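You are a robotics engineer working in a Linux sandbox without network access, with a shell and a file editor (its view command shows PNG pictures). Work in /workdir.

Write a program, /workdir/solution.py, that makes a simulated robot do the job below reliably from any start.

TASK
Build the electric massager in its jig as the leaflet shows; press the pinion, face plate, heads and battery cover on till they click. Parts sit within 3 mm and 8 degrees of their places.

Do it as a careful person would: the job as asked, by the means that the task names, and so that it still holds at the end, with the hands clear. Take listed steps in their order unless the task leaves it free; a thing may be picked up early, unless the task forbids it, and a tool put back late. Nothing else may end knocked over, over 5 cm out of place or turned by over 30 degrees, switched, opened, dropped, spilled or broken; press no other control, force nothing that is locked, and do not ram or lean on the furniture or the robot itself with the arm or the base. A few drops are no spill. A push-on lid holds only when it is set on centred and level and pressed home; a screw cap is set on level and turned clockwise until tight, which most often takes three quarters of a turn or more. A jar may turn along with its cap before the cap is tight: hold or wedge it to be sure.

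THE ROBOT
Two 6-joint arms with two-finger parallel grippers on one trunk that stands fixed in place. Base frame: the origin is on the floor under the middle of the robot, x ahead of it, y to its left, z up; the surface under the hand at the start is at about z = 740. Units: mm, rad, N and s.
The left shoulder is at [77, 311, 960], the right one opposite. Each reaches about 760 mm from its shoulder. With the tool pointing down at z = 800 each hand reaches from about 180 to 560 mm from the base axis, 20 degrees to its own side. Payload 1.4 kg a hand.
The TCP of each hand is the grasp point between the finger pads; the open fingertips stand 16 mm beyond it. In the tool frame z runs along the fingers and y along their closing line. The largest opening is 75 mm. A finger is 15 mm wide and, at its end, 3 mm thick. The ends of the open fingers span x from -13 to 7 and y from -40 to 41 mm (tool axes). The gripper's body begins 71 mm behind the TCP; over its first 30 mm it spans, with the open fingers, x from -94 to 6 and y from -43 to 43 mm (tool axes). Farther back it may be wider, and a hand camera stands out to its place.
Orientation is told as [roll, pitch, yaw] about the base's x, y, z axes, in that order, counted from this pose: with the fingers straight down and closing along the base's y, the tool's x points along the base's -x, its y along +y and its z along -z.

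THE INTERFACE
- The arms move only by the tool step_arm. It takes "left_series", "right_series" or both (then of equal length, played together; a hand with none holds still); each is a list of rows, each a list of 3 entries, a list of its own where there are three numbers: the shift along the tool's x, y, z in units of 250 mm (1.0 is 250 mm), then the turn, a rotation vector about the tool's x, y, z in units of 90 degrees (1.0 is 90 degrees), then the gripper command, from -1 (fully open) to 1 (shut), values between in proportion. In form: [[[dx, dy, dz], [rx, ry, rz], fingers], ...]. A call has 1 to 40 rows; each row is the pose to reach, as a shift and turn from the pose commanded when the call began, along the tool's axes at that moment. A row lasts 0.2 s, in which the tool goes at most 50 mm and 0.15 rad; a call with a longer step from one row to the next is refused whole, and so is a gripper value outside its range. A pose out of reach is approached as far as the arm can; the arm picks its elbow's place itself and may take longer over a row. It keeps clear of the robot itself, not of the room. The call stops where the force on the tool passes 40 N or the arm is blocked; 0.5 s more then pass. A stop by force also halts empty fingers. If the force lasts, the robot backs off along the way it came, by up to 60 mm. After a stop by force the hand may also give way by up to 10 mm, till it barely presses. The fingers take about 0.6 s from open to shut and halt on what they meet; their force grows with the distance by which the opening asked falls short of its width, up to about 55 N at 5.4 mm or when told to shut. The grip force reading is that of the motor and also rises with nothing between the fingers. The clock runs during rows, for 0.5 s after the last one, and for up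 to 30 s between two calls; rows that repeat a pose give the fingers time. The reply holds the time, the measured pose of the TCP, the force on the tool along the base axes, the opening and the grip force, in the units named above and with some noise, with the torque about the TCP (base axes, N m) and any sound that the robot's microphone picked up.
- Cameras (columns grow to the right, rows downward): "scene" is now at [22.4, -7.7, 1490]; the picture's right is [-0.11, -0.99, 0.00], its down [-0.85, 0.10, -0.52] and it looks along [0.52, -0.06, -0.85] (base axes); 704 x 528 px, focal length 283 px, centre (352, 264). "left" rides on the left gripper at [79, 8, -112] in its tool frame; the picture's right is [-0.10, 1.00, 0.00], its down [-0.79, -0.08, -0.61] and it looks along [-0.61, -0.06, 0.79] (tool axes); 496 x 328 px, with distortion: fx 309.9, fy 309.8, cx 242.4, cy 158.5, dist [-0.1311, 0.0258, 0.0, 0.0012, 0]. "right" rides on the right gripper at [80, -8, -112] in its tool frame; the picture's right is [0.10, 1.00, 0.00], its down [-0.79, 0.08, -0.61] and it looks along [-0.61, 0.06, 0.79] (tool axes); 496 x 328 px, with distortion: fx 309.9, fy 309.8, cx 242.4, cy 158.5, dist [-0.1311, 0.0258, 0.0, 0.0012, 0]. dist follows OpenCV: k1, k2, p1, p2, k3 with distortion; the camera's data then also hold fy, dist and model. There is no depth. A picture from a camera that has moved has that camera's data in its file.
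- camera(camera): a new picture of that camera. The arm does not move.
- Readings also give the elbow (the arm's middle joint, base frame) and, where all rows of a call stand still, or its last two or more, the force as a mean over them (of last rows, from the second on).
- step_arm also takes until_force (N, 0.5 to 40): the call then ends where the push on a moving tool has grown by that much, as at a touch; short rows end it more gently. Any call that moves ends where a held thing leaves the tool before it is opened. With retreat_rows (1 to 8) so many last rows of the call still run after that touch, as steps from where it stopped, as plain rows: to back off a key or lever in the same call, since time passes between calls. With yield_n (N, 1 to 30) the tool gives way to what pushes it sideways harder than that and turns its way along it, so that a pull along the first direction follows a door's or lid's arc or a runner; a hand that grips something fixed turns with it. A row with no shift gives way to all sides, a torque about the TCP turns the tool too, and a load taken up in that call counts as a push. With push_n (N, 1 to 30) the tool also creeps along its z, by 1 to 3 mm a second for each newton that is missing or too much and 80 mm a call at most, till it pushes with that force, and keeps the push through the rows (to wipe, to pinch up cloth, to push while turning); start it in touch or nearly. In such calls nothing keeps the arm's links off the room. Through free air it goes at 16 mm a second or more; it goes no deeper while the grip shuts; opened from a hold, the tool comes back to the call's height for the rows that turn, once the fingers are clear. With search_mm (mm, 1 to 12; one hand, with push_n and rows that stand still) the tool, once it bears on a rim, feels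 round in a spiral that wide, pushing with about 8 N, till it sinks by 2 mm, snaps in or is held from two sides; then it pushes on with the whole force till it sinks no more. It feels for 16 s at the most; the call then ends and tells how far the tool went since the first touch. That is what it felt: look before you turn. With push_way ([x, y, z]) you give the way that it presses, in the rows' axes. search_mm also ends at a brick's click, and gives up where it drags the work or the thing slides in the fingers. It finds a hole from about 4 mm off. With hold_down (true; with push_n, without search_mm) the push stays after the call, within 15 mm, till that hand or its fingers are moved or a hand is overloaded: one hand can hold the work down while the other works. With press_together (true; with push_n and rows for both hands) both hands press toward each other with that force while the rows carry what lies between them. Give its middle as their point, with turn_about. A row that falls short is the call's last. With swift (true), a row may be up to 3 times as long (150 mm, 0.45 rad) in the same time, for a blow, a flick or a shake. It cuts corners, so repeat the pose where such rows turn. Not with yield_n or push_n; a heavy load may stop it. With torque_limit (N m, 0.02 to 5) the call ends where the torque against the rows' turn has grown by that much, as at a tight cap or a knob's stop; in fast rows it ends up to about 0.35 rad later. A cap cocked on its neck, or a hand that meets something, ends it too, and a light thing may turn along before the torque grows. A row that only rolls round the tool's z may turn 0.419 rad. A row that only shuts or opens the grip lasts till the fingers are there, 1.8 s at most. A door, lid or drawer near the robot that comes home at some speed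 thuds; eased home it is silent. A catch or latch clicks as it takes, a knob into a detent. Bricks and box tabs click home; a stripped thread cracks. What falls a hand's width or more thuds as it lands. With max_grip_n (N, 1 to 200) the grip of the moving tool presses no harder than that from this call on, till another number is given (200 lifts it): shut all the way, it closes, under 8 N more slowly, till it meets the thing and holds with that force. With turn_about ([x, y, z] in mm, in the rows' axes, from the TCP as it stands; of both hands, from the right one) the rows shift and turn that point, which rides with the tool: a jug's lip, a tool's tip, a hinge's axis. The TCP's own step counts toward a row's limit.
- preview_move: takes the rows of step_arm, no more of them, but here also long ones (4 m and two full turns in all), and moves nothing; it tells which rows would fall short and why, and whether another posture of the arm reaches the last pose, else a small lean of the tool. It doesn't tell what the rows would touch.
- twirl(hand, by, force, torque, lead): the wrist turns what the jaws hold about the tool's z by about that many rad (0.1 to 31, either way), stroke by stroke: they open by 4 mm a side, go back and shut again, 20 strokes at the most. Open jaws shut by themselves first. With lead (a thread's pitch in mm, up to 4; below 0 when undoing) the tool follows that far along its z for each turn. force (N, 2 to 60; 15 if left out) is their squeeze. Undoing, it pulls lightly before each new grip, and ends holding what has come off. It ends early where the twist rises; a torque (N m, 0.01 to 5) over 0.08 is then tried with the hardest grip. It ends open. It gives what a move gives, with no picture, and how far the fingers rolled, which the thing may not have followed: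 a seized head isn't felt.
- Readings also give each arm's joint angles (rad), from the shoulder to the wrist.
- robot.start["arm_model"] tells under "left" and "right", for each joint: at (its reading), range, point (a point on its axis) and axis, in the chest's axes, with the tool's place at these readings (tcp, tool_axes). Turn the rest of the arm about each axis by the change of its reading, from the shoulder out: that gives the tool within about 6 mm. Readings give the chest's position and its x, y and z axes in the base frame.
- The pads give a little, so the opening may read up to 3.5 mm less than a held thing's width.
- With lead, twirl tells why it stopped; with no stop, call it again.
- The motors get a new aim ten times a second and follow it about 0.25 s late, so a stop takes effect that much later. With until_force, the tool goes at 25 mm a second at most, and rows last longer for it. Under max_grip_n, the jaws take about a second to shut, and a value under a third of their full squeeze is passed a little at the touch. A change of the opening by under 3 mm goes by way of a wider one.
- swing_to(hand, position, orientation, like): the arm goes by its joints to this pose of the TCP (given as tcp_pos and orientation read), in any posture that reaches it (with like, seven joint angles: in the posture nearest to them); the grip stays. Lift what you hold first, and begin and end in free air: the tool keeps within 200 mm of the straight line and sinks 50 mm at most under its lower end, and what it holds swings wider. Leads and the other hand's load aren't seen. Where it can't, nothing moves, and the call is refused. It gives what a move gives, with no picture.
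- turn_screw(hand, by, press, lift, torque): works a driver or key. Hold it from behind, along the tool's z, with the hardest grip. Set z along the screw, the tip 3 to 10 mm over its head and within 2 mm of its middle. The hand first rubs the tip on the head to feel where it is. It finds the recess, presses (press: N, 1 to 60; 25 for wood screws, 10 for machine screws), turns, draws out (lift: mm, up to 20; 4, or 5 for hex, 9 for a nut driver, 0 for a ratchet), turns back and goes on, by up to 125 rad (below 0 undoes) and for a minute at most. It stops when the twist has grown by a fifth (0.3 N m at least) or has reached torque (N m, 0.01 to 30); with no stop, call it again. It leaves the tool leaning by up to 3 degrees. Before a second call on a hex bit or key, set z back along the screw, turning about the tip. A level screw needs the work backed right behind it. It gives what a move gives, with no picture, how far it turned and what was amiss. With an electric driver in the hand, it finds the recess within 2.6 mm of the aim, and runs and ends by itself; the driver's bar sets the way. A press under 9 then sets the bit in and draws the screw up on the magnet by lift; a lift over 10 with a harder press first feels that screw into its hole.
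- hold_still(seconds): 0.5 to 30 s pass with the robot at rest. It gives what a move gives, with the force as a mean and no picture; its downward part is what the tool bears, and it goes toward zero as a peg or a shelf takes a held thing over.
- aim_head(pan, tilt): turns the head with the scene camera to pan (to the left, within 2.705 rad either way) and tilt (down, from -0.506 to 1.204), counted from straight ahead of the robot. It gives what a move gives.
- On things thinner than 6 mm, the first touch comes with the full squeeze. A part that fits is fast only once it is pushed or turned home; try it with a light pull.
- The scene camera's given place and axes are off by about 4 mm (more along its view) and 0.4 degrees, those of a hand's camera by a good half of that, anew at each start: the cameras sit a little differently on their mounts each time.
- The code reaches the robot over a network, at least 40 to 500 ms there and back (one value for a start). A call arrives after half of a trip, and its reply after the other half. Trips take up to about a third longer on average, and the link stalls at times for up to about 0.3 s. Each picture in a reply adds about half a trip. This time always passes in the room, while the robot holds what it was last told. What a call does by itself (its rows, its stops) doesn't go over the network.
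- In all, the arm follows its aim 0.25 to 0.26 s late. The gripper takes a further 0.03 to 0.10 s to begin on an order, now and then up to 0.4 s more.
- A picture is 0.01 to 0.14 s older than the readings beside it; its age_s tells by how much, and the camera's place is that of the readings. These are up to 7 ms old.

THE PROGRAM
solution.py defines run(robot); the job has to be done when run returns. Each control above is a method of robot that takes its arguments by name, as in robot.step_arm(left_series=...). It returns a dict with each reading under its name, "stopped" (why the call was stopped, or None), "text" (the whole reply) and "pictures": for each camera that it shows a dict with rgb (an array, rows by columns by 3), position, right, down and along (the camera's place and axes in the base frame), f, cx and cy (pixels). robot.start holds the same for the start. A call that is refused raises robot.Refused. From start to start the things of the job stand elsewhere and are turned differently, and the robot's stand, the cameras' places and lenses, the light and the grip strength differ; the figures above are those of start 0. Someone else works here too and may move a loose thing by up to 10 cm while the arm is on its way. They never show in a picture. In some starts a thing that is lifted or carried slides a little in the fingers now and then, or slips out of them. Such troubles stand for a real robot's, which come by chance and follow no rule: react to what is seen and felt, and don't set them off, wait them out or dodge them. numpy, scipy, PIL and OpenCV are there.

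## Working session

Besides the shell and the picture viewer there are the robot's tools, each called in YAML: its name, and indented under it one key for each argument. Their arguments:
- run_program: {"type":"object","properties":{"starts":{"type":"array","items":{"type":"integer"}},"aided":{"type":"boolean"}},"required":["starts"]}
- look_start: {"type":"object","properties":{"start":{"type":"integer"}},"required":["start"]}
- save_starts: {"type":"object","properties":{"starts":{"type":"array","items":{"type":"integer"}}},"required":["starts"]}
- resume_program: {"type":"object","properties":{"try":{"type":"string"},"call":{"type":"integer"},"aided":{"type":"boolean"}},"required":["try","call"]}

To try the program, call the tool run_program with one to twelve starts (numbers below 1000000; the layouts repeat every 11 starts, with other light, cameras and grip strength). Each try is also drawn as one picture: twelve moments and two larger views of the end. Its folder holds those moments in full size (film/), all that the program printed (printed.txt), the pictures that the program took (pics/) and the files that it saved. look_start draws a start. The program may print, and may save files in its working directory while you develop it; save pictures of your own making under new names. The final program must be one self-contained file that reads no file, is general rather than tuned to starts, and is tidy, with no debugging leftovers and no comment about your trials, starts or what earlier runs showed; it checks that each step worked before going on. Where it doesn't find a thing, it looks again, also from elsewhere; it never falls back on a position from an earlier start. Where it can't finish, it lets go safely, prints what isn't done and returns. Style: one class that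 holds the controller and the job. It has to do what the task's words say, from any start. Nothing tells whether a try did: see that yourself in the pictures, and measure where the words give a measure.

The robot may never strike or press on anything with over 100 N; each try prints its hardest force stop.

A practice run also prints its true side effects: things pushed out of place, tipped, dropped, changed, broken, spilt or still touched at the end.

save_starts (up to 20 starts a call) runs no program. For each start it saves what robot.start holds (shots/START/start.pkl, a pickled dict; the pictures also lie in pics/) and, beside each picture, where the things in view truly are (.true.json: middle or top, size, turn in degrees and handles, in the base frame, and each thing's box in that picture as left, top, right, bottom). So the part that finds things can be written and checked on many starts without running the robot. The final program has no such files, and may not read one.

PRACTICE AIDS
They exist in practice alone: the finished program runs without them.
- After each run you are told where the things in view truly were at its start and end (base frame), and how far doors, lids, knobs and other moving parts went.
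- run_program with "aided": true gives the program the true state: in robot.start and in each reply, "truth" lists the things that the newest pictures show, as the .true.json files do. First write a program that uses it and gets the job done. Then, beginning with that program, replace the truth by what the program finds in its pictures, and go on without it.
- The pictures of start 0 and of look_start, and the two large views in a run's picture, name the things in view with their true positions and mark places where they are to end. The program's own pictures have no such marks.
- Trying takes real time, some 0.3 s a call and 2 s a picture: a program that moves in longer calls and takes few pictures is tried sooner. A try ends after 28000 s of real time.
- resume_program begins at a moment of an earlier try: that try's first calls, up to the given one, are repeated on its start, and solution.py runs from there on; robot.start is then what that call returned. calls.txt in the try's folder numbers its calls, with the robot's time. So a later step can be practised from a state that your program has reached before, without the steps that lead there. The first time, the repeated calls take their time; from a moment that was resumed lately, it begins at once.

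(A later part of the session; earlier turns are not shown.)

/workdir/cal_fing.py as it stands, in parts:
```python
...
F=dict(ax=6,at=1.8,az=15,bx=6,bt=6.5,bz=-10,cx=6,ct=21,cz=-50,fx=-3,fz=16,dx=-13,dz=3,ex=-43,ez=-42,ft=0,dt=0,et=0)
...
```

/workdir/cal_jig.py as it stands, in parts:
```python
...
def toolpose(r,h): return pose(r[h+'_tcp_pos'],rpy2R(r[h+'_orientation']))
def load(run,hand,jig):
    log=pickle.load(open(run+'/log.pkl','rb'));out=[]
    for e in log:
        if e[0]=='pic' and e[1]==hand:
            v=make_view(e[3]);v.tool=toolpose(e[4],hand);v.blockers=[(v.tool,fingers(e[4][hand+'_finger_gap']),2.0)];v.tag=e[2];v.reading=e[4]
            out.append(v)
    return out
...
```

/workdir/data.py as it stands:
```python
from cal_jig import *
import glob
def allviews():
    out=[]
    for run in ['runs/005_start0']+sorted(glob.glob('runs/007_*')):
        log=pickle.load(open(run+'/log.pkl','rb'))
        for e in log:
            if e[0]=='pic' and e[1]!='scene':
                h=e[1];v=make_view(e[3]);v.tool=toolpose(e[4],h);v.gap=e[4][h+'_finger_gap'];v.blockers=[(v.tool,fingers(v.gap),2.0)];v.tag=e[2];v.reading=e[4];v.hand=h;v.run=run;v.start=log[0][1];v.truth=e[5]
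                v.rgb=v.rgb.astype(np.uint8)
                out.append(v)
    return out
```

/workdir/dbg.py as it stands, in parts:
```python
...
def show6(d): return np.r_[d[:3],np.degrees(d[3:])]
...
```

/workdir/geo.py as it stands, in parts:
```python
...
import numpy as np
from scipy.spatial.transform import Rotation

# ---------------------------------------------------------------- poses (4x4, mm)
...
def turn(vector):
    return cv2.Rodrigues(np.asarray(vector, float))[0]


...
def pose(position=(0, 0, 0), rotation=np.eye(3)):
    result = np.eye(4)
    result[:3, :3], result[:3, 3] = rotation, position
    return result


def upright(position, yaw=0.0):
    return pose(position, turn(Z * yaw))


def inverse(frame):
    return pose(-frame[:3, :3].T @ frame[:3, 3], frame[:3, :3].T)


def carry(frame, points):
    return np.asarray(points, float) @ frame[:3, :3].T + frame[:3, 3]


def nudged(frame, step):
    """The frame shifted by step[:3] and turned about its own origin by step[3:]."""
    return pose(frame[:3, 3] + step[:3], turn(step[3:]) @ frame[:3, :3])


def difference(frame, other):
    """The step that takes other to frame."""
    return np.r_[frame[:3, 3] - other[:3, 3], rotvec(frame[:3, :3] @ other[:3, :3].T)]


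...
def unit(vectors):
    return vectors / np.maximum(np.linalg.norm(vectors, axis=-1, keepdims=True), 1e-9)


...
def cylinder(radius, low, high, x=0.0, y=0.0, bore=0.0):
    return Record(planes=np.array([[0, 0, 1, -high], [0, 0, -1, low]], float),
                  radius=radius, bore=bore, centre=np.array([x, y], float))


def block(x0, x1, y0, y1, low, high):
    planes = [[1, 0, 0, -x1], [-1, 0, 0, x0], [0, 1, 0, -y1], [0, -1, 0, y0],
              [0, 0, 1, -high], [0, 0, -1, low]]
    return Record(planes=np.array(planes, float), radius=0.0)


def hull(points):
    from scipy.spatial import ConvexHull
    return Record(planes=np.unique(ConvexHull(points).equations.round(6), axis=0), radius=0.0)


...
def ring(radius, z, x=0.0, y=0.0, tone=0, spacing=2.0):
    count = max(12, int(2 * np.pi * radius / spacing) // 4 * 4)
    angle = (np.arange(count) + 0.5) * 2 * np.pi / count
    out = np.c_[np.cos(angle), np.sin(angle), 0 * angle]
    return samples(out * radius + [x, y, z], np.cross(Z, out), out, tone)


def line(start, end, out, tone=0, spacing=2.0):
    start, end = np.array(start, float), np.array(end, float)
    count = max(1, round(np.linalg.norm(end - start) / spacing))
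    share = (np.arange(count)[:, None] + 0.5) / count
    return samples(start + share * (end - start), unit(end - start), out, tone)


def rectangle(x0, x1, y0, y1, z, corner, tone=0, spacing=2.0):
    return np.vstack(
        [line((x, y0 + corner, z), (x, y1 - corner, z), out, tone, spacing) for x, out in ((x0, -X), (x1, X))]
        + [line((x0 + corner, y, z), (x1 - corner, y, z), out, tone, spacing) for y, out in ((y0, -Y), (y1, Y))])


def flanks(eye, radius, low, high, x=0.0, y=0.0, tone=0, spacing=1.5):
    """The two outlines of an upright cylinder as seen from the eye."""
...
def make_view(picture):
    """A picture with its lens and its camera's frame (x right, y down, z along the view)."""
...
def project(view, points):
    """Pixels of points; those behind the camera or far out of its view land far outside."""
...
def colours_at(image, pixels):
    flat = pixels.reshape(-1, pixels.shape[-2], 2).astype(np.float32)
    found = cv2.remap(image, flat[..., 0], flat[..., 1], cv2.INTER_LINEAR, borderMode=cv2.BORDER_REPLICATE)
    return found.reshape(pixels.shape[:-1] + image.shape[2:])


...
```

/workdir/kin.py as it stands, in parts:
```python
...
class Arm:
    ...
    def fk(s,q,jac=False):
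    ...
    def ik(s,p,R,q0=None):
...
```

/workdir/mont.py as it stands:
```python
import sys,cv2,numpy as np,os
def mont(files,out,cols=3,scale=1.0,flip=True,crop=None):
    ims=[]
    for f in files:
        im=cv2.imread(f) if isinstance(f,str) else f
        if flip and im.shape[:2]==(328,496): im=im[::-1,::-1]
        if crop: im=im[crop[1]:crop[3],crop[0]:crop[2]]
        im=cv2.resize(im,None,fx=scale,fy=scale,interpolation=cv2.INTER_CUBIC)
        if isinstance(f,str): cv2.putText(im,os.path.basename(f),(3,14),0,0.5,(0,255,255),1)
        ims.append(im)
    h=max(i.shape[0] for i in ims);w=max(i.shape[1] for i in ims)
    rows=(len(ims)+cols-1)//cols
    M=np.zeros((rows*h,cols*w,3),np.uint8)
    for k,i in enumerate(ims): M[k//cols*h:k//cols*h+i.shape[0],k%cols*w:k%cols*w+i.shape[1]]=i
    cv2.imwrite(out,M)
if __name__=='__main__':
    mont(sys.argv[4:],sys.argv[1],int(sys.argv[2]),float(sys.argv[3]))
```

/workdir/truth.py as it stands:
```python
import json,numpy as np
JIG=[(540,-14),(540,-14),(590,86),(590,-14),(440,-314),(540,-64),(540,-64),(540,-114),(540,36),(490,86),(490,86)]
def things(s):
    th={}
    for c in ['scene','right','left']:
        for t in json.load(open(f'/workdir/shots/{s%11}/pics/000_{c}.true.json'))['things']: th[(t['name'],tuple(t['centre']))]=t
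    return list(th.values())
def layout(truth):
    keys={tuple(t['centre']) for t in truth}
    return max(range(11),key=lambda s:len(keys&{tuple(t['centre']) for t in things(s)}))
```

View /workdir/v/m.png

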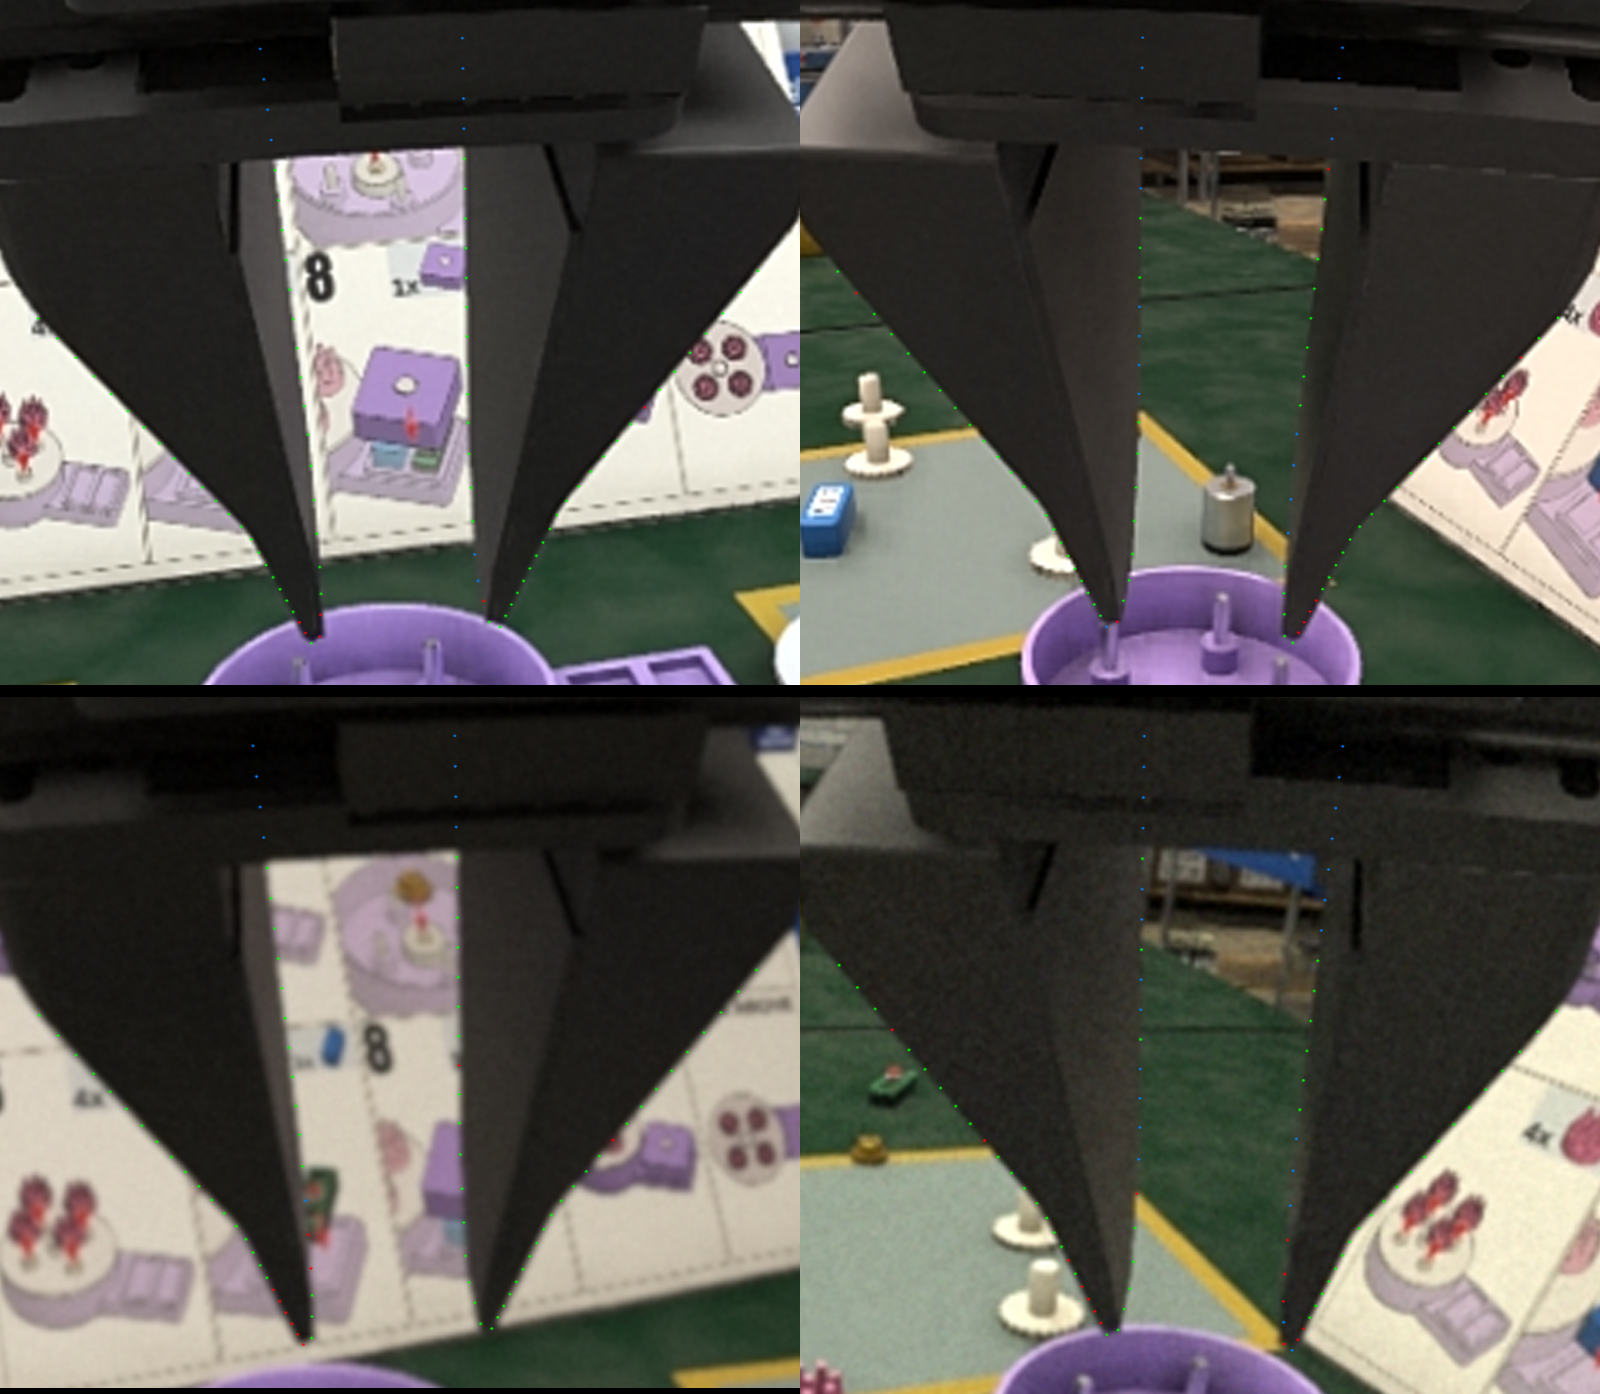

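```bash
cd /workdir
python3 - <<'E'
from cal_parts import *
from kin import Arm
for run in('5','6','8'):
    log=pickle.load(open(f'runs/007_start{run}/log.pkl','rb'));arm=Arm(log[0][1]['arm_model']['right'])
    print(run)
    L=[e for e in log if e[0]=='move' and e[1]=='right'];k=[i for i,e in enumerate(L) if e[2]=='null'][0]
    for e in L[k-1:k+9]:
        q=np.array(e[4]['right_joint angles'])[[0,1,3,4,5,6]];T_=toolpose(e[4],'right');C=pose(*arm.fk(e[3]))
        print(e[2],(q-e[3])*1000,show6(difference(T_,C)),show6(difference(T_,pose(*arm.fk(q)))),e[4]['right_contact_force'])
print(log[0][1]['arm_model']['right']);print(log[0][1].keys())
E
```

```text
5
 [-1.15 -8.    8.93 -6.45 -4.84 -6.47] [-0.4   0.2   1.5   0.24 -0.27  0.39] [ 0.03  0.43  0.18  0.03 -0.02  0.01] [-5.5, -2.8, -1.4]
null [-1.15 -8.    8.93 -6.45 -6.84 -6.47] [-0.3   0.6   1.8   0.33 -0.35  0.53] [ 0.27  0.53  0.48  0.03 -0.15  0.09] [-2.3, -1.9, -0.1]
null [ 0.85 -8.    6.93 -6.45 -6.84 -6.47] [-0.2   0.6   1.8   0.33 -0.35  0.53] [ 0.26 -0.58 -0.15 -0.02 -0.04 -0.02] [-3.5, -1.6, -0.2]
null [ 0.85 -8.    6.93 -6.45 -6.84 -6.47] [-0.2   0.6   1.8   0.33 -0.35  0.53] [ 0.26 -0.58 -0.15 -0.02 -0.04 -0.02] [-2.4, -1.3, -1.0]
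null [ 0.85 -8.    6.93 -6.45 -6.84 -6.47] [-0.1   0.6   1.8   0.33 -0.35  0.53] [ 0.36 -0.58 -0.15 -0.02 -0.04 -0.02] [-2.9, -2.0, -0.6]
null [ 0.85 -8.    6.93 -6.45 -6.84 -6.47] [-0.1   0.7   1.9   0.33 -0.35  0.53] [ 0.36 -0.48 -0.05 -0.02 -0.04 -0.02] [-3.3, -1.1, -0.3]
null [ 0.85 -8.    6.93 -6.45 -6.84 -6.47] [-0.1   0.7   1.9   0.33 -0.35  0.53] [ 0.36 -0.48 -0.05 -0.02 -0.04 -0.02] [-2.7, -1.4, -0.3]
null [ 0.85 -8.    6.93 -6.45 -6.84 -6.47] [ 0.    0.7   1.9   0.33 -0.35  0.53] [ 0.46 -0.48 -0.05 -0.02 -0.04 -0.02] [-2.2, -1.1, -1.5]
null [ 0.85 -8.    6.93 -6.45 -6.84 -6.47] [ 0.    0.7   2.    0.33 -0.35  0.53] [ 0.46 -0.48  0.05 -0.02 -0.04 -0.02] [-2.0, -0.8, -1.1]
 [ 6.25 10.1  -6.78 -7.82  5.92 10.96] [ 3.5  -1.2  -0.6  -0.4   0.   -0.29] [ 0.15 -0.1   0.08 -0.07  0.03  0.02] [3.0, -0.6, 1.7]
6
 [  5.86 -19.95  29.86  -6.45   0.15  -6.42] [-6.1  -0.2   0.4  -0.21  0.09  0.67] [ 0.05 -0.14  0.15  0.02 -0.02  0.01] [-3.9, -2.4, -1.0]
null [  5.86 -19.95  29.86  -6.45   0.15  -6.42] [-6.1  -0.2   0.4  -0.21  0.09  0.67] [ 0.05 -0.14  0.15  0.02 -0.02  0.01] [-2.6, -1.0, -0.6]
null [  5.86 -19.95  29.86  -6.45   0.15  -6.42] [-6.   -0.3   0.4  -0.21  0.09  0.67] [ 0.15 -0.24  0.15  0.02 -0.02  0.01] [-3.3, -0.9, -0.6]
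null [  5.86 -19.95  29.86  -6.45   0.15  -6.42] [-5.9  -0.3   0.5  -0.21  0.09  0.67] [ 0.25 -0.24  0.25  0.02 -0.02  0.01] [-3.0, -0.3, -1.3]
null [  5.86 -19.95  29.86  -6.45   0.15  -6.42] [-5.8  -0.3   0.5  -0.21  0.09  0.67] [ 0.35 -0.24  0.25  0.02 -0.02  0.01] [-3.7, -0.8, -0.5]
null [  5.86 -19.95  29.86  -6.45   0.15  -6.42] [-5.8  -0.3   0.5  -0.21  0.09  0.67] [ 0.35 -0.24  0.25  0.02 -0.02  0.01] [-1.9, -0.7, 0.6]
null [  5.86 -19.95  29.86  -6.45   0.15  -6.42] [-5.7  -0.4   0.6  -0.16 -0.01  0.67] [ 0.45 -0.34  0.35  0.07 -0.12  0.01] [-3.4, 0.2, -0.9]
null [  3.86 -19.95  29.86  -6.45   0.15  -6.42] [-5.6  -0.4   0.6  -0.24  0.02  0.53] [ 0.15  0.53  0.35 -0.   -0.09 -0.02] [-2.3, -0.7, -1.5]
null [  3.86 -19.95  27.86  -6.45   0.15  -6.42] [-5.4  -0.5   0.5  -0.24  0.02  0.53] [-0.16  0.2  -0.38 -0.05  0.01 -0.02] [-3.1, -0.1, -0.1]
 [11.27  6.06 -4.76 -7.84 12.91 15.03] [ 3.3  -0.9  -0.1  -0.68  0.12 -0.27] [ 0.24 -0.29  0.05  0.01  0.02  0.03] [2.4, -0.3, 0.2]
8
 [ -0.89 -16.82  19.72 -11.57  -2.84  -3.31] [-1.2  -0.9   2.1   0.3  -0.43  0.22] [ 0.36 -0.07 -0.24  0.04 -0.    0.03] [-4.1, -1.7, -1.6]
null [ -0.89 -16.82  19.72 -11.57  -4.84  -3.31] [-1.4  -0.4   2.3   0.35 -0.41  0.25] [ 0.3   0.12 -0.04 -0.01 -0.02  0.01] [-3.1, -1.9, -0.5]
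null [ -0.89 -16.82  19.72 -11.57  -4.84  -3.31] [-1.3  -0.3   2.3   0.35 -0.41  0.25] [ 0.4   0.22 -0.04 -0.01 -0.02  0.01] [-3.3, -1.0, -1.3]
null [ -0.89 -16.82  19.72 -11.57  -4.84  -3.31] [-1.3  -0.3   2.3   0.4  -0.51  0.25] [ 0.4   0.22 -0.04  0.04 -0.13  0.01] [-2.4, -2.0, -0.7]
null [ -0.89 -16.82  17.72 -11.57  -4.84  -3.31] [-1.3  -0.3   2.4   0.4  -0.51  0.25] [-0.1  -0.01 -0.57 -0.01 -0.02  0.01] [-2.8, -1.6, -0.2]
null [ -0.89 -16.82  17.72 -11.57  -4.84  -3.31] [-1.2  -0.2   2.4   0.4  -0.51  0.25] [-0.    0.09 -0.57 -0.01 -0.02  0.01] [-3.3, -0.7, -1.1]
null [ -0.89 -16.82  17.72 -11.57  -4.84  -3.31] [-1.2  -0.2   2.4   0.4  -0.51  0.25] [-0.    0.09 -0.57 -0.01 -0.02  0.01] [-3.0, -0.6, -0.3]
null [ -0.89 -16.82  17.72 -11.57  -4.84  -3.31] [-1.1  -0.2   2.4   0.4  -0.51  0.25] [ 0.1   0.09 -0.57 -0.01 -0.02  0.01] [-3.2, -1.4, 0.6]
null [ -0.89 -14.82  17.72 -11.57  -4.84  -3.31] [-1.1  -0.2   2.5   0.4  -0.51  0.25] [ 0.2   0.14  0.45  0.04 -0.13  0.01] [-3.5, -1.7, -0.3]
 [ 6.46  4.87 -4.63 -5.93  7.83  4.09] [ 2.6  -1.6   0.   -0.51 -0.12  0.04] [ 0.18 -0.5  -0.05  0.01 -0.1  -0.04] [2.3, 0.3, 1.5]
{'at': [-0.40317, 0.10367, 0.0, 1.73678, 1.30114, 1.58371, -0.39881], 'range': [[-2.58309, 3.01942], [-1.53589, 2.05949], [0.0, 0.0], [0.03491, 3.05433], [-1.53589, 1.53589], [0.03491, 3.10669], [-2.05949, 2.05949]], 'point': [[60.0, -300.0, -40.9], [78.4, -307.8, 0.0], [78.4, -307.8, 0.0], [103.5, -318.5, 262.6], [335.5, -417.4, 255.2], [371.8, -433.0, 181.2], [335.3, -417.9, 145.9]], 'axis': [[0.0, 0.0, 1.0], [0.3923, 0.9199, 0.0], [0.0, 0.0, 0.0], [0.3923, 0.9199, 0.0], [0.3923, 0.9199, 0.0], [-0.9199, 0.3923, -0.0001], [-0.005, -0.0119, -0.9999]], 'slides': [False, False, False, False, False, False, False], 'tcp': [290.6, -419.2, 15.1], 'tool_axes': [[-1.0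, 0.0043, 0.0049], [0.0042, 0.9999, -0.0119], [-0.005, -0.0119, -0.9999]]}
dict_keys(['stopped', 'text', 'time_s', 'left_tcp_pos', 'left_orientation', 'left_contact_force', 'left_moment', 'left_finger_gap', 'left_grasp_force', 'left_joint angles', 'left_elbow', 'right_tcp_pos', 'right_orientation', 'right_contact_force', 'right_moment', 'right_finger_gap', 'right_grasp_force', 'right_joint angles', 'right_elbow', 'chest position', 'chest axes', 'head pan, tilt', 'truth', 'pictures', 'arm_model'])
```

```bash
cd /workdir && cat runs/004_start4/solution.py | tail -22; python3 - <<'E'
from cal_parts import *
from kin import Arm
log=pickle.load(open('runs/004_start4/log.pkl','rb'));arm=Arm(log[0][1]['arm_model']['right'])
rows={}
for e in log:
    if e[0]=='move' and e[2]:
        T_=toolpose(e[4],'right');q=np.array(e[4]['right_joint angles'])[[0,1,3,4,5,6]];q2,_=arm.ik(T_[:3,3],T_[:3,:3],q)
        rows.setdefault(str(e[2])[:6],[]).append((e[2],e[3],q2))
for k,L in rows.items():
    c=np.array([l[1] for l in L]);m=np.array([l[2] for l in L]);j=np.ptp(c,axis=0).argmax()
    print(k,j,len(L));print(' cmd ',np.round((c[:,j]-c[0,j])*1000).astype(int));print(' meas',np.round((m[:,j]-c[0,j])*1000,0).astype(int))
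E
```

```text
import sys; sys.path.insert(0,'/workdir')
from dev0 import *
def run(robot):
    c=C(robot); h='right'
    cup=np.array([440,-286,790])
    q,ok=c.ik(h,[330,-286,880],toolR(0,0.1)); c.goq(h,q)
    for dy in [0,0.6,1.2,1.7,0.9,0.3,-0.3,-0.9,-1.7,-1.2,-0.6]:
        for lean,dist in [(-10,215),(15,260)]:
            c.look(h,cup+[0,-20,0],dist,lean,dyaw=dy)
    for dy in [0,1.5,0,-1.5,0]:
        c.look(h,cup,175,-15,dyaw=dy,minz=825)
        c.look(h,cup+[0,-75,-15],190,-15,dyaw=dy,minz=825)
    # friction staircases
    q0,ok=c.ik(h,[400,-286,880],toolR(0,0.3)); c.goq(h,q0)
    for j in range(6):
        for v in [0.04,0.03,0.02,0.01,0.0,-0.01,-0.02,-0.021,-0.023,-0.04,-0.02,-0.01,0,0.01,0.02,0.0]:
            q=q0.copy();q[j]+=v
            c.goq(h,q,tag=('stair',j,v))
            if v in (0.04,-0.04,0.0): c.pic(h,('stair',j,v))
    c.save()
('stai 3 96
 cmd  [  0   0   0   0   0   0   0   0   0   0   0   0   0   0   0   0   0   0   0   0   0   0   0   0   0   0   0   0   0   0   0   0   0   0   0   0   0   0   0   0   0   0   0   0   0   0   0
   0  40  30  20  10   0 -10 -20 -21 -23 -40 -20 -10   0  10  20   0   0   0   0   0   0   0   0   0   0   0   0   0   0   0   0   0   0   0   0   0   0   0   0   0   0   0   0   0   0   0
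   0   0]
 meas [  8   7   7   6   6   7   8   8   7   6   6   5   6   6   7   4   5   6   5   4   4   5   1   1   1   3   1  -1   0   0   1   2   4   6   6   3   2   3   2   3   3   3   0   2   3   1   0
   5  37  32  31  14   7  -1  -8  -9 -10 -26 -23 -14  -7   6  14  10   9   9   7   6   6   6   6   7   7   5   4   5   5   5   4   4   4   4   4   4   4   5   5   5   4   4   4   4   4   5
   5   5]
```

```bash
cd /workdir && python3 - <<'E'
from cal_parts import *
from kin import Arm
log=pickle.load(open('runs/004_start4/log.pkl','rb'));arm=Arm(log[0][1]['arm_model']['right'])
rows={}
for e in log:
    if e[0]=='move' and e[2]:
        T_=toolpose(e[4],'right');q=np.array(e[4]['right_joint angles'])[[0,1,3,4,5,6]];q2,_=arm.ik(T_[:3,3],T_[:3,:3],q)
        rows.setdefault(e[2][1],[]).append((e[2][2],e[3],q2))
for j,L in rows.items():
    c=np.array([l[1] for l in L]);m=np.array([l[2] for l in L]);v=np.array([l[0] for l in L])
    if j==0: print('cmd  ',np.round(v*1000).astype(int))
    print(j,'lag',np.round((m[:,j]-c[:,j])*1000).astype(int),' others sd',np.round((m-c).std(0)*1000,1))
E
```

```text
cmd   [ 40  30  20  10   0 -10 -20 -21 -23 -40 -20 -10   0  10  20   0]
0 lag [-8 -3  0  1  1  1  1  2  0  3 -7 -6 -4 -5 -3  3]  others sd [3.6 1.7 1.9 1.1 1.6 2.3]
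1 lag [ -8   1  11  16   9  16  11  12  14  16  -4 -12 -13 -13 -12   7]  others sd [ 0.9 11.2  0.8  2.2  1.   0.8]
2 lag [-13  -4   5   7   5   2   6   3   3  12  -8 -10  -6  -3 -10   7]  others sd [2.5 1.3 7.3 1.6 1.  0.9]
3 lag [-3  2 11  4  7  9 12 12 13 14 -3 -4 -7 -4 -6 10]  others sd [1.3 0.7 1.8 7.5 0.8 0.5]
4 lag [-11   0   6   3   4   4   6   7   9   9  -7  -7  -2  -8  -4   5]  others sd [1.1 0.6 0.8 1.5 6.2 1.3]
5 lag [-6  4 11 11 14 13 15 16  9  8 -3 -4 -7 -4 -3  9]  others sd [1.2 0.4 0.8 0.5 1.3 8. ]
```

```bash
mkdir -p /workdir/src && cd /workdir && python3 - <<'E'
s=open('geo.py').read()
s=s.replace('''from scipy.spatial.transform import Rotation
''','''from scipy.spatial import ConvexHull
from scipy.spatial.transform import Rotation
''').replace("    from scipy.spatial import ConvexHull\n","")
open('src/a_geometry.py','w').write(s)
E
cat > src/b_shapes.py <<'E'


# ---------------------------------------------------------------- the parts
# A part's frame is at the middle of its foot, z up. A shape has edges(eye), solids, and the
# period: the turn about z after which it looks the same (0 if any turn will do).


def shape(edges, solids, period=0.0):
    return Record(edges=edges, solids=solids, period=period)


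def facing(edges, eye):
    """How squarely each sample of a level outline faces the eye, from -1 to 1."""
    return (unit(edges[:, :2]) * unit(eye[:2] - edges[:, :2])).sum(1)


def teeth(count, root, tip, z, tone=0):
    half = np.pi / count
    corners = [np.array([r * np.cos(angle), r * np.sin(angle), z])
               for k in range(count + 1)
               for r, angle in zip((root, tip, tip, root), (2 * k + np.array([-0.65, -0.22, 0.22, 0.65])) * half)]
    return np.vstack([line(a, b, np.cross(unit(b - a), Z), tone, 9) for a, b in zip(corners[:4 * count], corners[1:])])


def rounded_edge(eye, start, end, radius, faces):
    """The outline that a rounded edge between two faces (their normals) shows to the eye."""
    start, end = np.array(start, float), np.array(end, float)
    along = unit(end - start)
    to_eye = (eye - start) - along * ((eye - start) @ along)
    share = radius / np.linalg.norm(to_eye)
    for side in (-1, 1):
        out = unit(to_eye) * share + side * np.sqrt(1 - share ** 2) * np.cross(along, unit(to_eye))
        if all(out @ face >= 0 for face in faces):
            return line(start + out * radius, end + out * radius, out)
    return np.zeros((0, 10))


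SIGNS = list(itertools.product((-1, 1), repeat=2))
PINS = [(18.0 * a, 18.0 * b) for a, b in SIGNS]


def upright_corners(eye, x, y, low, high, radius):
    return np.vstack([rounded_edge(eye, (a * (x - radius), b * (y - radius), low),
                                   (a * (x - radius), b * (y - radius), high), radius, (a * X, b * Y))
                      for a, b in SIGNS])


def wheel_shape(count, root, tip, top, bore):
    """A toothed disc with an upright hub."""
    upper, lower = teeth(count, root, tip, 4.85), teeth(count, root, tip, 0)
    mean_upper, mean_lower = (ring((root + tip) / 2, z, spacing=1.5) for z in (4.85, 0))
    crown = ring(5.6, top, spacing=1.3)
    hole = ring(bore, top, tone=-1) if bore else np.zeros((0, 10))

    def edges(eye):
        above, below = (upper, lower) if np.linalg.norm(eye) < 270 else (mean_upper, mean_lower)
        return np.vstack([above[np.abs(facing(above, eye) + 0.15) > 0.2], below[facing(below, eye) > 0.35],
                          flanks(eye, tip - 0.3, 0.3, 4.6, spacing=1.0), crown[facing(crown, eye) < 0],
                          flanks(eye, 6.05, 5.8, top - 1.2, spacing=1.2), hole])

    return shape(edges, [cylinder(root, 0, 4.85), cylinder(6, 0, top - 0.3)], 2 * np.pi / count)


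def motor_shape():
    fixed = np.vstack([ring(11.55, 29.6), ring(12, 4.3), ring(11.75, 0.2),
                       ring(4, 30.4, spacing=1.2), ring(1.7, 39.3)])
    return shape(lambda eye: np.vstack([fixed, flanks(eye, 12, 2, 28), flanks(eye, 2, 32, 39, spacing=1.0)]),
                 [cylinder(12, 0, 29.5), cylinder(2, 0, 39.2)])


def head_shape():
    nubs = [(8.55 * np.cos(angle), 8.55 * np.sin(angle)) for angle in np.arange(7) * 2 * np.pi / 7]
    fixed = np.vstack([ring(13, 0.3, spacing=1.2), ring(13, 9.7)] + [ring(1.4, 23.7, x, y, 1)[::2] for x, y in nubs])

    def edges(eye):
        cones = [line(foot[:3], tip[:3], foot[6:9], spacing=2.8) for x, y in nubs
                 for foot, tip in zip(flanks(eye, 3.3, 9.7, 10.7, x, y), flanks(eye, 1.4, 22.7, 23.7, x, y))]
        return np.vstack([fixed, flanks(eye, 13, 1, 9, spacing=1.0)] + cones)

    solids = [cylinder(radius, 9.7, top, x, y) for x, y in nubs + [(0, 0)] for radius, top in ((1.5, 23.5), (2.4, 16.5))]
    return shape(edges, [cylinder(13, 0, 9.7)] + solids, 2 * np.pi / 7)


def plate_shape():
    fixed = np.vstack([ring(47, 7.8, tone=1), ring(47, 4.4), ring(7.05, 19), ring(7.9, 7.8)]
                      + [ring(6.63, 7.8, x, y, spacing=1.5) for x, y in PINS])
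    return shape(lambda eye: np.vstack([fixed, flanks(eye, 7.9, 8.5, 18)]),
                 [cylinder(47, 4.4, 7.8), cylinder(44, 0, 4.4), cylinder(7.9, 0, 18.7)], np.pi / 2)


def battery_shape():
    label = rectangle(-5.8, 5.8, -14.25, 14.25, 18.1, 0.5, 1)

    def edges(eye):
        level = [rounded_edge(eye, middle - length, middle + length, 2, (a * out, b * Z))
                 for a, b in SIGNS for out, width, length in ((X, 7.1, 19 * Y), (Y, 19, 7 * X))
                 for middle in [a * width * out + (9 + 7 * b) * Z]]
        return np.vstack([label, upright_corners(eye, 9.1, 21, 2, 16, 2)] + level)

    return shape(edges, [block(-8.6, 8.6, -20.5, 20.5, 0.5, 17.5)], np.pi)


def switch_shape():
    fixed = np.vstack([rectangle(-7.7, 7.7, -21, 21, 11.25, 2), rectangle(-7.9, 7.9, -21.2, 21.2, 0, 2), ring(3.1, 17.6)]
                      + [rectangle(-4.05, 4.05, y - 3.35, y + 3.35, 12.15, 0.5, -1, 1.5) for y in (-13.25, 13.25)])
    return shape(lambda eye: np.vstack([fixed, flanks(eye, 3.1, 15, 17.2, spacing=1), upright_corners(eye, 7.9, 21.2, 1, 10, 1)]),
                 [block(-7.9, 7.9, -20.9, 20.9, 0, 11.25), block(-4, 4, -4, 4, 0, 14), cylinder(3.1, 0, 17.6)], np.pi)


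def cover_shape():
    fixed = np.vstack([rectangle(-27, 27, -28, 28, z, 4) for z in (0, 20.8)] + [ring(6.45, 22.1, spacing=1.2)])
    return shape(lambda eye: np.vstack([fixed, upright_corners(eye, 27, 28, 1, 19, 4)]),
                 [block(-27, 27, -25, 25, 0, 20.8), block(-24, 24, -28, 28, 0, 20.8)], np.pi)


def jig_shape():
    """The housing in its jig. The frame is on the table under the cup, the battery bay towards -y."""
    posts = [(30.7, 43.9), (-30.7, 43.9), (48.6, -22.6), (-48.6, -22.6)]
    fixed = np.vstack(
        [ring(47, 60, tone=1), ring(44.45, 60, tone=-1), ring(12.5, 37, tone=-1),
         rectangle(-25, 25, -101.2, -53.1, 42.9, 2.5, 1), rectangle(-21.65, 21.65, -75.75, -56.45, 42.9, 1.5, -1),
         rectangle(-21.65, 21.65, -97.8, -80.5, 42.9, 1.5, -1), rectangle(-62, 62, -124, 68, 7.6, 10, 0, 3)]
        + [ring(4.3, 9.4, x, y, -1) for x in (-50.1, 50.1) for y in (56.15, -112.2)]
        + [ring(6, 47.2, x, y, 1) for x, y in PINS] + [ring(1.4, 63.2, x, y) for x, y in PINS]
        + [ring(6, 38.9, x, y) for x, y in posts])

    def edges(eye):
        return np.vstack([fixed, flanks(eye, 47, 38, 58)] + [flanks(eye, 6, 14, 36, x, y, 0, 2) for x, y in posts]
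                         + [flanks(eye, 2, 50, 61, x, y) for x, y in PINS])

    solids = ([cylinder(47, 15, 60, bore=44.45), cylinder(47, 15, 37), cylinder(40, 7.6, 15),
               block(-27, 27, -104, -40, 22, 38), block(-25, 25, -101.2, -53.1, 30, 42.9),
               block(-40, 40, -100, -72, 7.6, 22), block(-62, 62, -124, 68, 0, 7.6)]
              + [cylinder(6, 7.6, 38.9, x, y) for x, y in posts] + [cylinder(5, 22, 31, x, -86) for x in (-33.8, 33.8)]
              + [cylinder(radius, 30, top, x, y) for x, y in PINS for radius, top in ((6, 47.2), (2, 63))])
    return shape(edges, solids, 2 * np.pi)


JIG = jig_shape()


def grip(width, low, yaw=None, ahead=(1.0,)):
    """A way to hold a part: its width there, the fingertips' height over its foot, the hand's
    yaw (modulo half a turn; None if any), and how far past its middle the fingertips may be."""
    return Record(width=width, low=low, yaw=yaw, ahead=ahead)


def part(name, form, bulk, grips, seats, entry, pressed=False, symmetry=0.0):
    """bulk: solids for the hand to keep clear of. seats: its places in the jig's frame. entry:
    how high over a seat it meets what it goes on. symmetry: the turn after which it fits again."""
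    return Record(name=name, shape=form, bulk=bulk or form.solids, grips=grips, seats=seats, entry=entry,
                  pressed=pressed, symmetry=symmetry, height=max(-solid.planes[:, 3][solid.planes[:, 2] > 0][0]
                                                                 for solid in form.solids))


MOTOR = part("motor", motor_shape(), None, [grip(24, 21.5)], [upright((0, 0, 17))], 20)
PINION = part("pinion", wheel_shape(12, 8.85, 10, 12, 2.05), None, [grip(12, 5.6)],
              [upright((0, 0, 47.5))], 9.5, pressed=True)
GEAR = part("gear", wheel_shape(22, 16.3, 17.7, 26, 0), None, [grip(12, 13)],
            [upright((x, y, 47)) for x, y in PINS], 16)
PLATE = part("face plate", plate_shape(), None, [grip(16, 9)], [upright((0, 0, 56))], 13,
             pressed=True, symmetry=np.pi / 2)
HEAD = part("head", head_shape(), [cylinder(13, 0, 10), cylinder(11.5, 0, 24)], [grip(26, 2.5)],
            [upright((x, y, 65)) for x, y in PINS], 8, pressed=True)
SWITCH = part("switch", switch_shape(), None, [grip(16, 6, 0.5 * np.pi), grip(42, 6, 0.0)],
              [upright((0, -89.15, 38), np.pi / 2)], 5, symmetry=np.pi)
BATTERY = part("battery", battery_shape(), None, [grip(18, 9, 0.5 * np.pi), grip(42, 9, 0.0)],
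               [upright((0, -66.1, 38), np.pi / 2)], 5, symmetry=np.pi)
COVER = part("battery cover", cover_shape(), None,
             [grip(54, 12, 0.5 * np.pi, (1.0, -12.0, -20.0)), grip(56, 12, 0.0, (1.0, -12.0, -20.0))],
             [upright((0, -77.15, 38), np.pi / 2)], 19, pressed=True, symmetry=np.pi)
LEAFLET_ORDER = [MOTOR, PINION, GEAR, PLATE, HEAD, SWITCH, BATTERY, COVER]


# ---------------------------------------------------------------- the hand (tool frame)

FINGER_APEX = np.array([7.0, 0, 15.3])
FINGER_TIP = np.array([1.5, 0, 15.6])
# Cuts through a finger: z, the x of its near and far side, and how thick it is at each.
FINGER_CUTS = np.array([[16, 7, -4.3, 1.8, 1.8], [1.3, 6.3, -18, 4.8, 3], [-12, 5.7, -30, 7.6, 4],
                        [-50, 6, -64, 23.2, 15], [-71, 6, -84, 28, 28]])
HAND_BODY = [(-94, 6, -45, 45, -101, -71), (-80, -8, -36, 36, -200, -101), (6, 80, -22, 22, -150, -125)]


def finger_cut(z, gap, side):
    """The four corners of a finger's cut at z."""
    near, far, thick_near, thick_far = (np.interp(-z, -FINGER_CUTS[:, 0], column) for column in FINGER_CUTS.T[1:])
    return np.array([(x, side * (gap / 2 + out), z) for x, out in ((near, 0), (near, thick_near), (far, thick_far), (far, 0))])


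def hand_solids(gap):
    fingers = [hull(np.vstack([finger_cut(z, gap, side) for z in span]))
               for side in (-1, 1) for span in ((16, 1.3, -12), (-12, -50, -71))]
    return fingers + [block(*box) for box in HAND_BODY] + [block(-60, 8, -75, 75, -80, -60)]


def finger_points(gap):
    """Points on the fingers' faces, close together near the tips."""
    points = []
    for side, z in itertools.product((-1, 1), np.r_[16:-14:-2.5, -16:-72:-6]):
        corners = finger_cut(z, gap, side)
        for a, b in zip(corners, np.roll(corners, 1, 0)):
            count = int(np.linalg.norm(b - a) / (3 if z > -15 else 9)) + 1
            points.append(a + np.arange(count)[:, None] / count * (b - a))
    return np.vstack(points)


def body_points(mount):
    """Points on the hand's body and on its camera."""
    boxes = [np.array(list(itertools.product(*(np.linspace(box[k], box[k + 1], 3) for k in (0, 2, 4))))) for box in HAND_BODY]
    camera = itertools.product((-21, 0, 21), (-21, 0, 21), (-23, 1))
    return np.vstack(boxes + [carry(mount, list(camera))])


def finger_shape(gap):
    """The fingers' outlines as their own camera sees them."""
    outer = [(6.94, 1.49, 15), (5.58, 7.57, -11.96), (5.9, 23.19, -50)]
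    inner = [(-4.24, 0, 15.93), (-17.95, 0.06, 1.33), (-45, 1.85, -29)]
    lines = []
    for side in (-1, 1):
        for corners, way in ((outer, side), (inner, -side)):
            corners = [(x, side * (gap / 2 + out), z) for x, out, z in corners]
            lines += [line(a, b, way * Y, -1, 3) for a, b in zip(corners, corners[1:])]
    fixed = np.vstack(lines)
    return shape(lambda eye: fixed, [])


def leaning(yaw, lean):
    """The tool's axes when it leans from straight down towards the heading yaw."""
    return turn(Z * yaw) @ turn(Y * (np.pi - lean))


def grasp_frame(hold, yaw, lean, ahead):
    """The tool's frame in the frame of a part that it holds."""
    axes = leaning(yaw, lean)
    position = ahead * np.array([np.cos(yaw), np.sin(yaw), 0]) - axes @ FINGER_TIP
    position[2] = hold.low - (axes @ FINGER_APEX)[2]
    return pose(position, axes)
E
cat > src/c_arm.py <<'E'


# ---------------------------------------------------------------- the arms
# An arm's six angles: heading, upper arm's slope from upright, elbow's bend, wrist's bend,
# wrist's side swing, and the roll about the tool's z.

ARM_AXES = (Z, Y, Y, Y, X, Z)
TOOL_AT_REST = np.diag([-1.0, 1.0, -1.0])


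def tool_reading(reply, side):
    return pose(reply[side + "_tcp_pos"], Rotation.from_euler("xyz", reply[side + "_orientation"]).as_matrix() @ TOOL_AT_REST)


def make_arm(start, side):
    """An arm's dimensions and limits, from the robot's own model of it."""
    model, used = start["arm_model"][side], [0, 1, 3, 4, 5, 6]
    chest = pose(start["chest position"], np.array(start["chest axes"]).T)
    points, axes = np.array(model["point"])[used] + chest[:3, 3], np.array(model["axis"])[used]
    tool = pose(model["tcp"] + chest[:3, 3], Rotation.from_matrix(np.array(model["tool_axes"]).T).as_matrix())
    wrist = points[5] + axes[5] * ((points[4] - points[5]) @ axes[5])
    lengths = np.linalg.norm([points[2] - points[1], points[3] - points[2], wrist - points[3]], axis=1)
    arm = Record(side=side, base=np.r_[points[0, :2], points[1, 2]], lengths=lengths,
                 shoulder=np.linalg.norm(points[1, :2] - points[0, :2]), wrist=carry(inverse(tool), wrist))
    angles = angles_for(arm, tool)
    sense = np.sign([axis @ joint[:3, :3] @ own for axis, joint, own in zip(axes, arm_chain(arm, angles), ARM_AXES)])
    travel = np.array(model["range"])[used] - np.array(model["at"])[used, None]
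    arm.limits = np.sort(angles[:, None] + sense[:, None] * travel, axis=1)
    return arm


def arm_chain(arm, angles):
    """The frames of the six joints, and last that of the tool."""
    frame, frames = np.eye(4), []
    for offset, axis, angle in zip([arm.base, X * arm.shoulder, *np.outer(arm.lengths, Z), 0 * Z], ARM_AXES, angles):
        frame = frame @ pose(offset, turn(axis * angle))
        frames.append(frame)
    return frames + [frame @ pose(-arm.wrist)]


def angles_for(arm, tools):
    """The angles for one tool frame or many. Out of reach, the elbow's bend is below zero."""
    axes = tools[..., :3, :3]
    wrist = tools[..., :3, 3] + axes @ arm.wrist - arm.base
    heading = np.arctan2(wrist[..., 1], wrist[..., 0])
    cos, sin = np.cos(heading)[..., None], np.sin(heading)[..., None]
    outward, sideways = cos * axes[..., 0, :] + sin * axes[..., 1, :], cos * axes[..., 1, :] - sin * axes[..., 0, :]
    slope = np.arctan2(outward[..., 2], axes[..., 2, 2]) % (2 * np.pi)
    upper, fore, hand = arm.lengths
    out = np.hypot(wrist[..., 0], wrist[..., 1]) - arm.shoulder - hand * np.sin(slope)
    up = wrist[..., 2] - hand * np.cos(slope)
    stretch = (out ** 2 + up ** 2 - upper ** 2 - fore ** 2) / (2 * upper * fore)
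    elbow = np.arccos(np.clip(stretch, -1, 1)) - np.maximum(stretch - 1, 0)
    shoulder = np.arctan2(out, up) - np.arctan2(fore * np.sin(elbow), upper + fore * np.cos(elbow))
    return np.stack([heading, shoulder, elbow, slope - shoulder - elbow, -np.arcsin(np.clip(sideways[..., 2], -1, 1)),
                     np.arctan2(sideways[..., 0], sideways[..., 1])], -1)


# An arm's 21 errors: its joints' zeros, the sag of its three bends, and a step of its base
# and of its tool.


def sag_levers(angles, arm):
    """How far out the wrist is from each of the three bends, in units of 500 mm."""
    reach = arm.lengths * np.sin(np.cumsum(angles[..., 1:4], -1))
    return np.cumsum(reach[..., ::-1], -1)[..., ::-1] / 500


def true_angles(arm, angles):
    result = angles + arm.errors[:6]
    result[..., 1:4] += arm.errors[6:9] * sag_levers(angles, arm)
    return result


def base_error(arm):
    return nudged(pose(arm.base), arm.errors[9:15]) @ pose(-arm.base)


def true_tool(arm, angles):
    """Where the tool truly is when the motors read these angles."""
    return base_error(arm) @ arm_chain(arm, true_angles(arm, angles))[-1] @ nudged(np.eye(4), arm.errors[15:])


def angles_to_read(arm, tools):
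    """What the motors read when the tool is truly at these frames."""
    angles = angles_for(arm, inverse(base_error(arm)) @ tools @ inverse(nudged(np.eye(4), arm.errors[15:])))
    return angles - (true_angles(arm, angles - arm.errors[:6]) - (angles - arm.errors[:6]))


def turn_rates(point, origin, axes):
    """The steps of a frame at the point for turns about the axes (rows) through the origin."""
    return np.vstack([np.cross(axes, point - origin).T, np.transpose(axes)])


def joint_rates(chain, point):
    return np.hstack([turn_rates(point, joint[:3, 3], [joint[:3, :3] @ axis]) for joint, axis in zip(chain, ARM_AXES)])


def error_rates(arm, angles, point):
    """The steps of a frame at the point, which rides with the tool, for each of the arm's errors."""
    chain = [base_error(arm) @ frame for frame in arm_chain(arm, true_angles(arm, angles))]
    joints, tool = joint_rates(chain, point), chain[-1]
    return np.hstack([joints, joints[:, 1:4] * sag_levers(angles, arm), np.eye(6, 3), turn_rates(point, arm.base, np.eye(3)),
                      np.eye(6, 3) @ tool[:3, :3], turn_rates(point, tool[:3, 3], tool[:3, :3].T)])


def error_trust(arm):
    """The information matrix of an arm's errors before it has seen anything. The readings are
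    off by degrees but only by millimetres, so the base's step must offset the joints' zeros."""
    spread = np.r_[np.radians([0.8, 1.0, 1.2, 3.5, 2.0, 3.0, 0.7, 0.7, 0.7]), 6, 6, 6,
                   np.radians([0.25] * 3), 1, 1, 1, np.radians([0.3] * 3)]
    chain = arm_chain(arm, angles_for(arm, pose(arm.base + [330, 0, -100], leaning(0, 0))))
    mix = np.eye(21)
    mix[9:12, :6] = joint_rates(chain, chain[-1][:3, 3])[:3]
    return mix.T @ np.diag(spread ** -2.0) @ mix


def ease_of(arm, tools):
    """How well the arm's joints suit these tool frames: up to 1, and below 0 if they don't."""
    angles = angles_to_read(arm, tools)
    both = np.stack([angles, true_angles(arm, angles)])
    room = np.minimum(both - arm.limits[:, 0], arm.limits[:, 1] - both).min(0)
    room[..., 2] = both[..., 2].min(0) - 0.12
    return np.minimum((room - 0.1) / [0.2, 0.2, 0.55, 0.25, 0.6, 0.2], 1).min(-1)
E
cat > core.py <<'E'
import glob
for f in sorted(glob.glob('/workdir/src/*.py')): exec(compile(open(f).read(),f,'exec'))
np.set_printoptions(precision=2,suppress=True,linewidth=190)
E
python3 - <<'E'
from core import *
import pickle
log=pickle.load(open('runs/007_start5/log.pkl','rb'));st=log[0][1]
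for side in('left','right'):
    arm=make_arm(st,side);print(arm);arm.errors=np.zeros(21)
    L=[]
    for e in log:
        if e[0]=='move' and e[1]==side:
            t=tool_reading(e[4],side);g=angles_for(arm,t);L.append(np.r_[g,np.array(e[4][side+'_joint angles'])[[0,1,3,4,5,6]]]);assert abs(arm_chain(arm,g)[-1]-t).max()<1e-6
    L=np.array(L);s=np.sign([np.corrcoef(L[:,k],L[:,6+k])[0,1] for k in range(6)]);print(s,(L[:,:6]-s*L[:,6:]).mean(0),(L[:,:6]-s*L[:,6:]).std(0)*1000)
    arm.errors=np.random.multivariate_normal(np.zeros(21),np.linalg.inv(error_trust(arm)));t=true_tool(arm,g);print(arm.errors,(angles_to_read(arm,t)-g)*1000)
    J=error_rates(arm,g,t[:3,3]);e0=arm.errors.copy();N=[]
    for k in range(21):
        arm.errors=e0+np.eye(21)[k]*1e-5;N.append(difference(true_tool(arm,g),t)/1e-5)
    print(abs(np.array(N).T-J).max(0))
print(len(finger_points(30)),[p.height for p in LEAFLET_ORDER])
E
```

```text
namespace(side='left', base=array([ 59.9, 300.1, 960.1]), lengths=array([264.05, 252.23,  73.98]), shoulder=np.float64(19.975234666957), wrist=array([ -44.07,    0.04, -166.38]), limits=array([[-3.02,  2.58],
       [-1.54,  2.06],
       [-0.21,  2.81],
       [-1.3 ,  1.78],
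       [-1.54,  1.54],
       [-2.06,  2.06]]))
[-1.  1.  1.  1. -1. -1.] [-0.    0.   -0.24  0.24  1.57  0.  ] [0.58 0.98 1.79 1.35 0.84 0.91]
[  0.02   0.     0.01  -0.11  -0.05   0.07  -0.    -0.02  -0.   -22.51 -24.44   3.12  -0.     0.     0.     0.99  -0.45  -0.99  -0.01   0.     0.  ] [-0.    0.01  0.04  0.   -0.   -0.  ]
[ 0.    0.    0.    0.    0.    0.    0.    0.    0.    0.    0.    0.   24.   22.88 24.44  0.    0.    0.    0.93  1.16  1.01]
namespace(side='right', base=array([  59.9, -299.9,  960.1]), lengths=array([263.97, 252.23,  73.93]), shoulder=np.float64(20.002499843769534), wrist=array([ -43.99,    0.01, -166.34]), limits=array([[-2.58,  3.02],
       [-1.54,  2.06],
       [-0.21,  2.81],
       [-1.3 ,  1.78],
       [-1.54,  1.54],
       [-2.06,  2.06]]))
[1. 1. 1. 1. 1. 1.] [-0.    0.   -0.24  0.24 -1.57 -0.  ] [0.83 0.67 1.25 1.21 0.76 0.86]
[ -0.     0.01   0.04  -0.08   0.08  -0.06   0.    -0.     0.   -20.02  18.32  21.34  -0.    -0.     0.    -0.68  -0.48   1.25   0.01  -0.    -0.  ] [-0. -0.  0. -0. -0.  0.]
[ 0.    0.    0.    0.    0.    0.    0.    0.    0.    0.    0.    0.   21.42 21.37 20.    0.    0.    0.    1.2   1.15  0.7 ]
878 [np.float64(39.2), np.float64(11.7), np.float64(25.7), np.float64(18.7), np.float64(23.5), np.float64(17.6), np.float64(17.5), np.float64(20.8)]
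```

```bash
cd /workdir && python3 - <<'E'
s=open('src/c_arm.py').read()
s=s.replace("turn_rates(point, arm.base, np.eye(3)),","turn_rates(point, arm.base + arm.errors[9:12], np.eye(3)),")
open('src/c_arm.py','w').write(s)
E
cat > an7.py <<'E'
from core import *
import pickle,glob
from mont import mont
vs=[]
for run in sorted(glob.glob('runs/007_*')):
    log=pickle.load(open(run+'/log.pkl','rb'))
    vs+=[make_view(e[3]) for e in log if e[0]=='pic' and e[1]=='scene']
ims=[]
xs=np.arange(850,230,-1.6);ys=np.arange(600,-720,-1.6)
p=np.stack([*np.meshgrid(ys,xs)[::-1],np.full((len(xs),len(ys)),750)],-1)
for v in vs: ims.append(colours_at(v.rgb,project(v,p)).astype(np.uint8)[...,::-1].copy())
mont(ims,'v/m.png',2)
E
python3 an7.py
```

```text
(no output)
```

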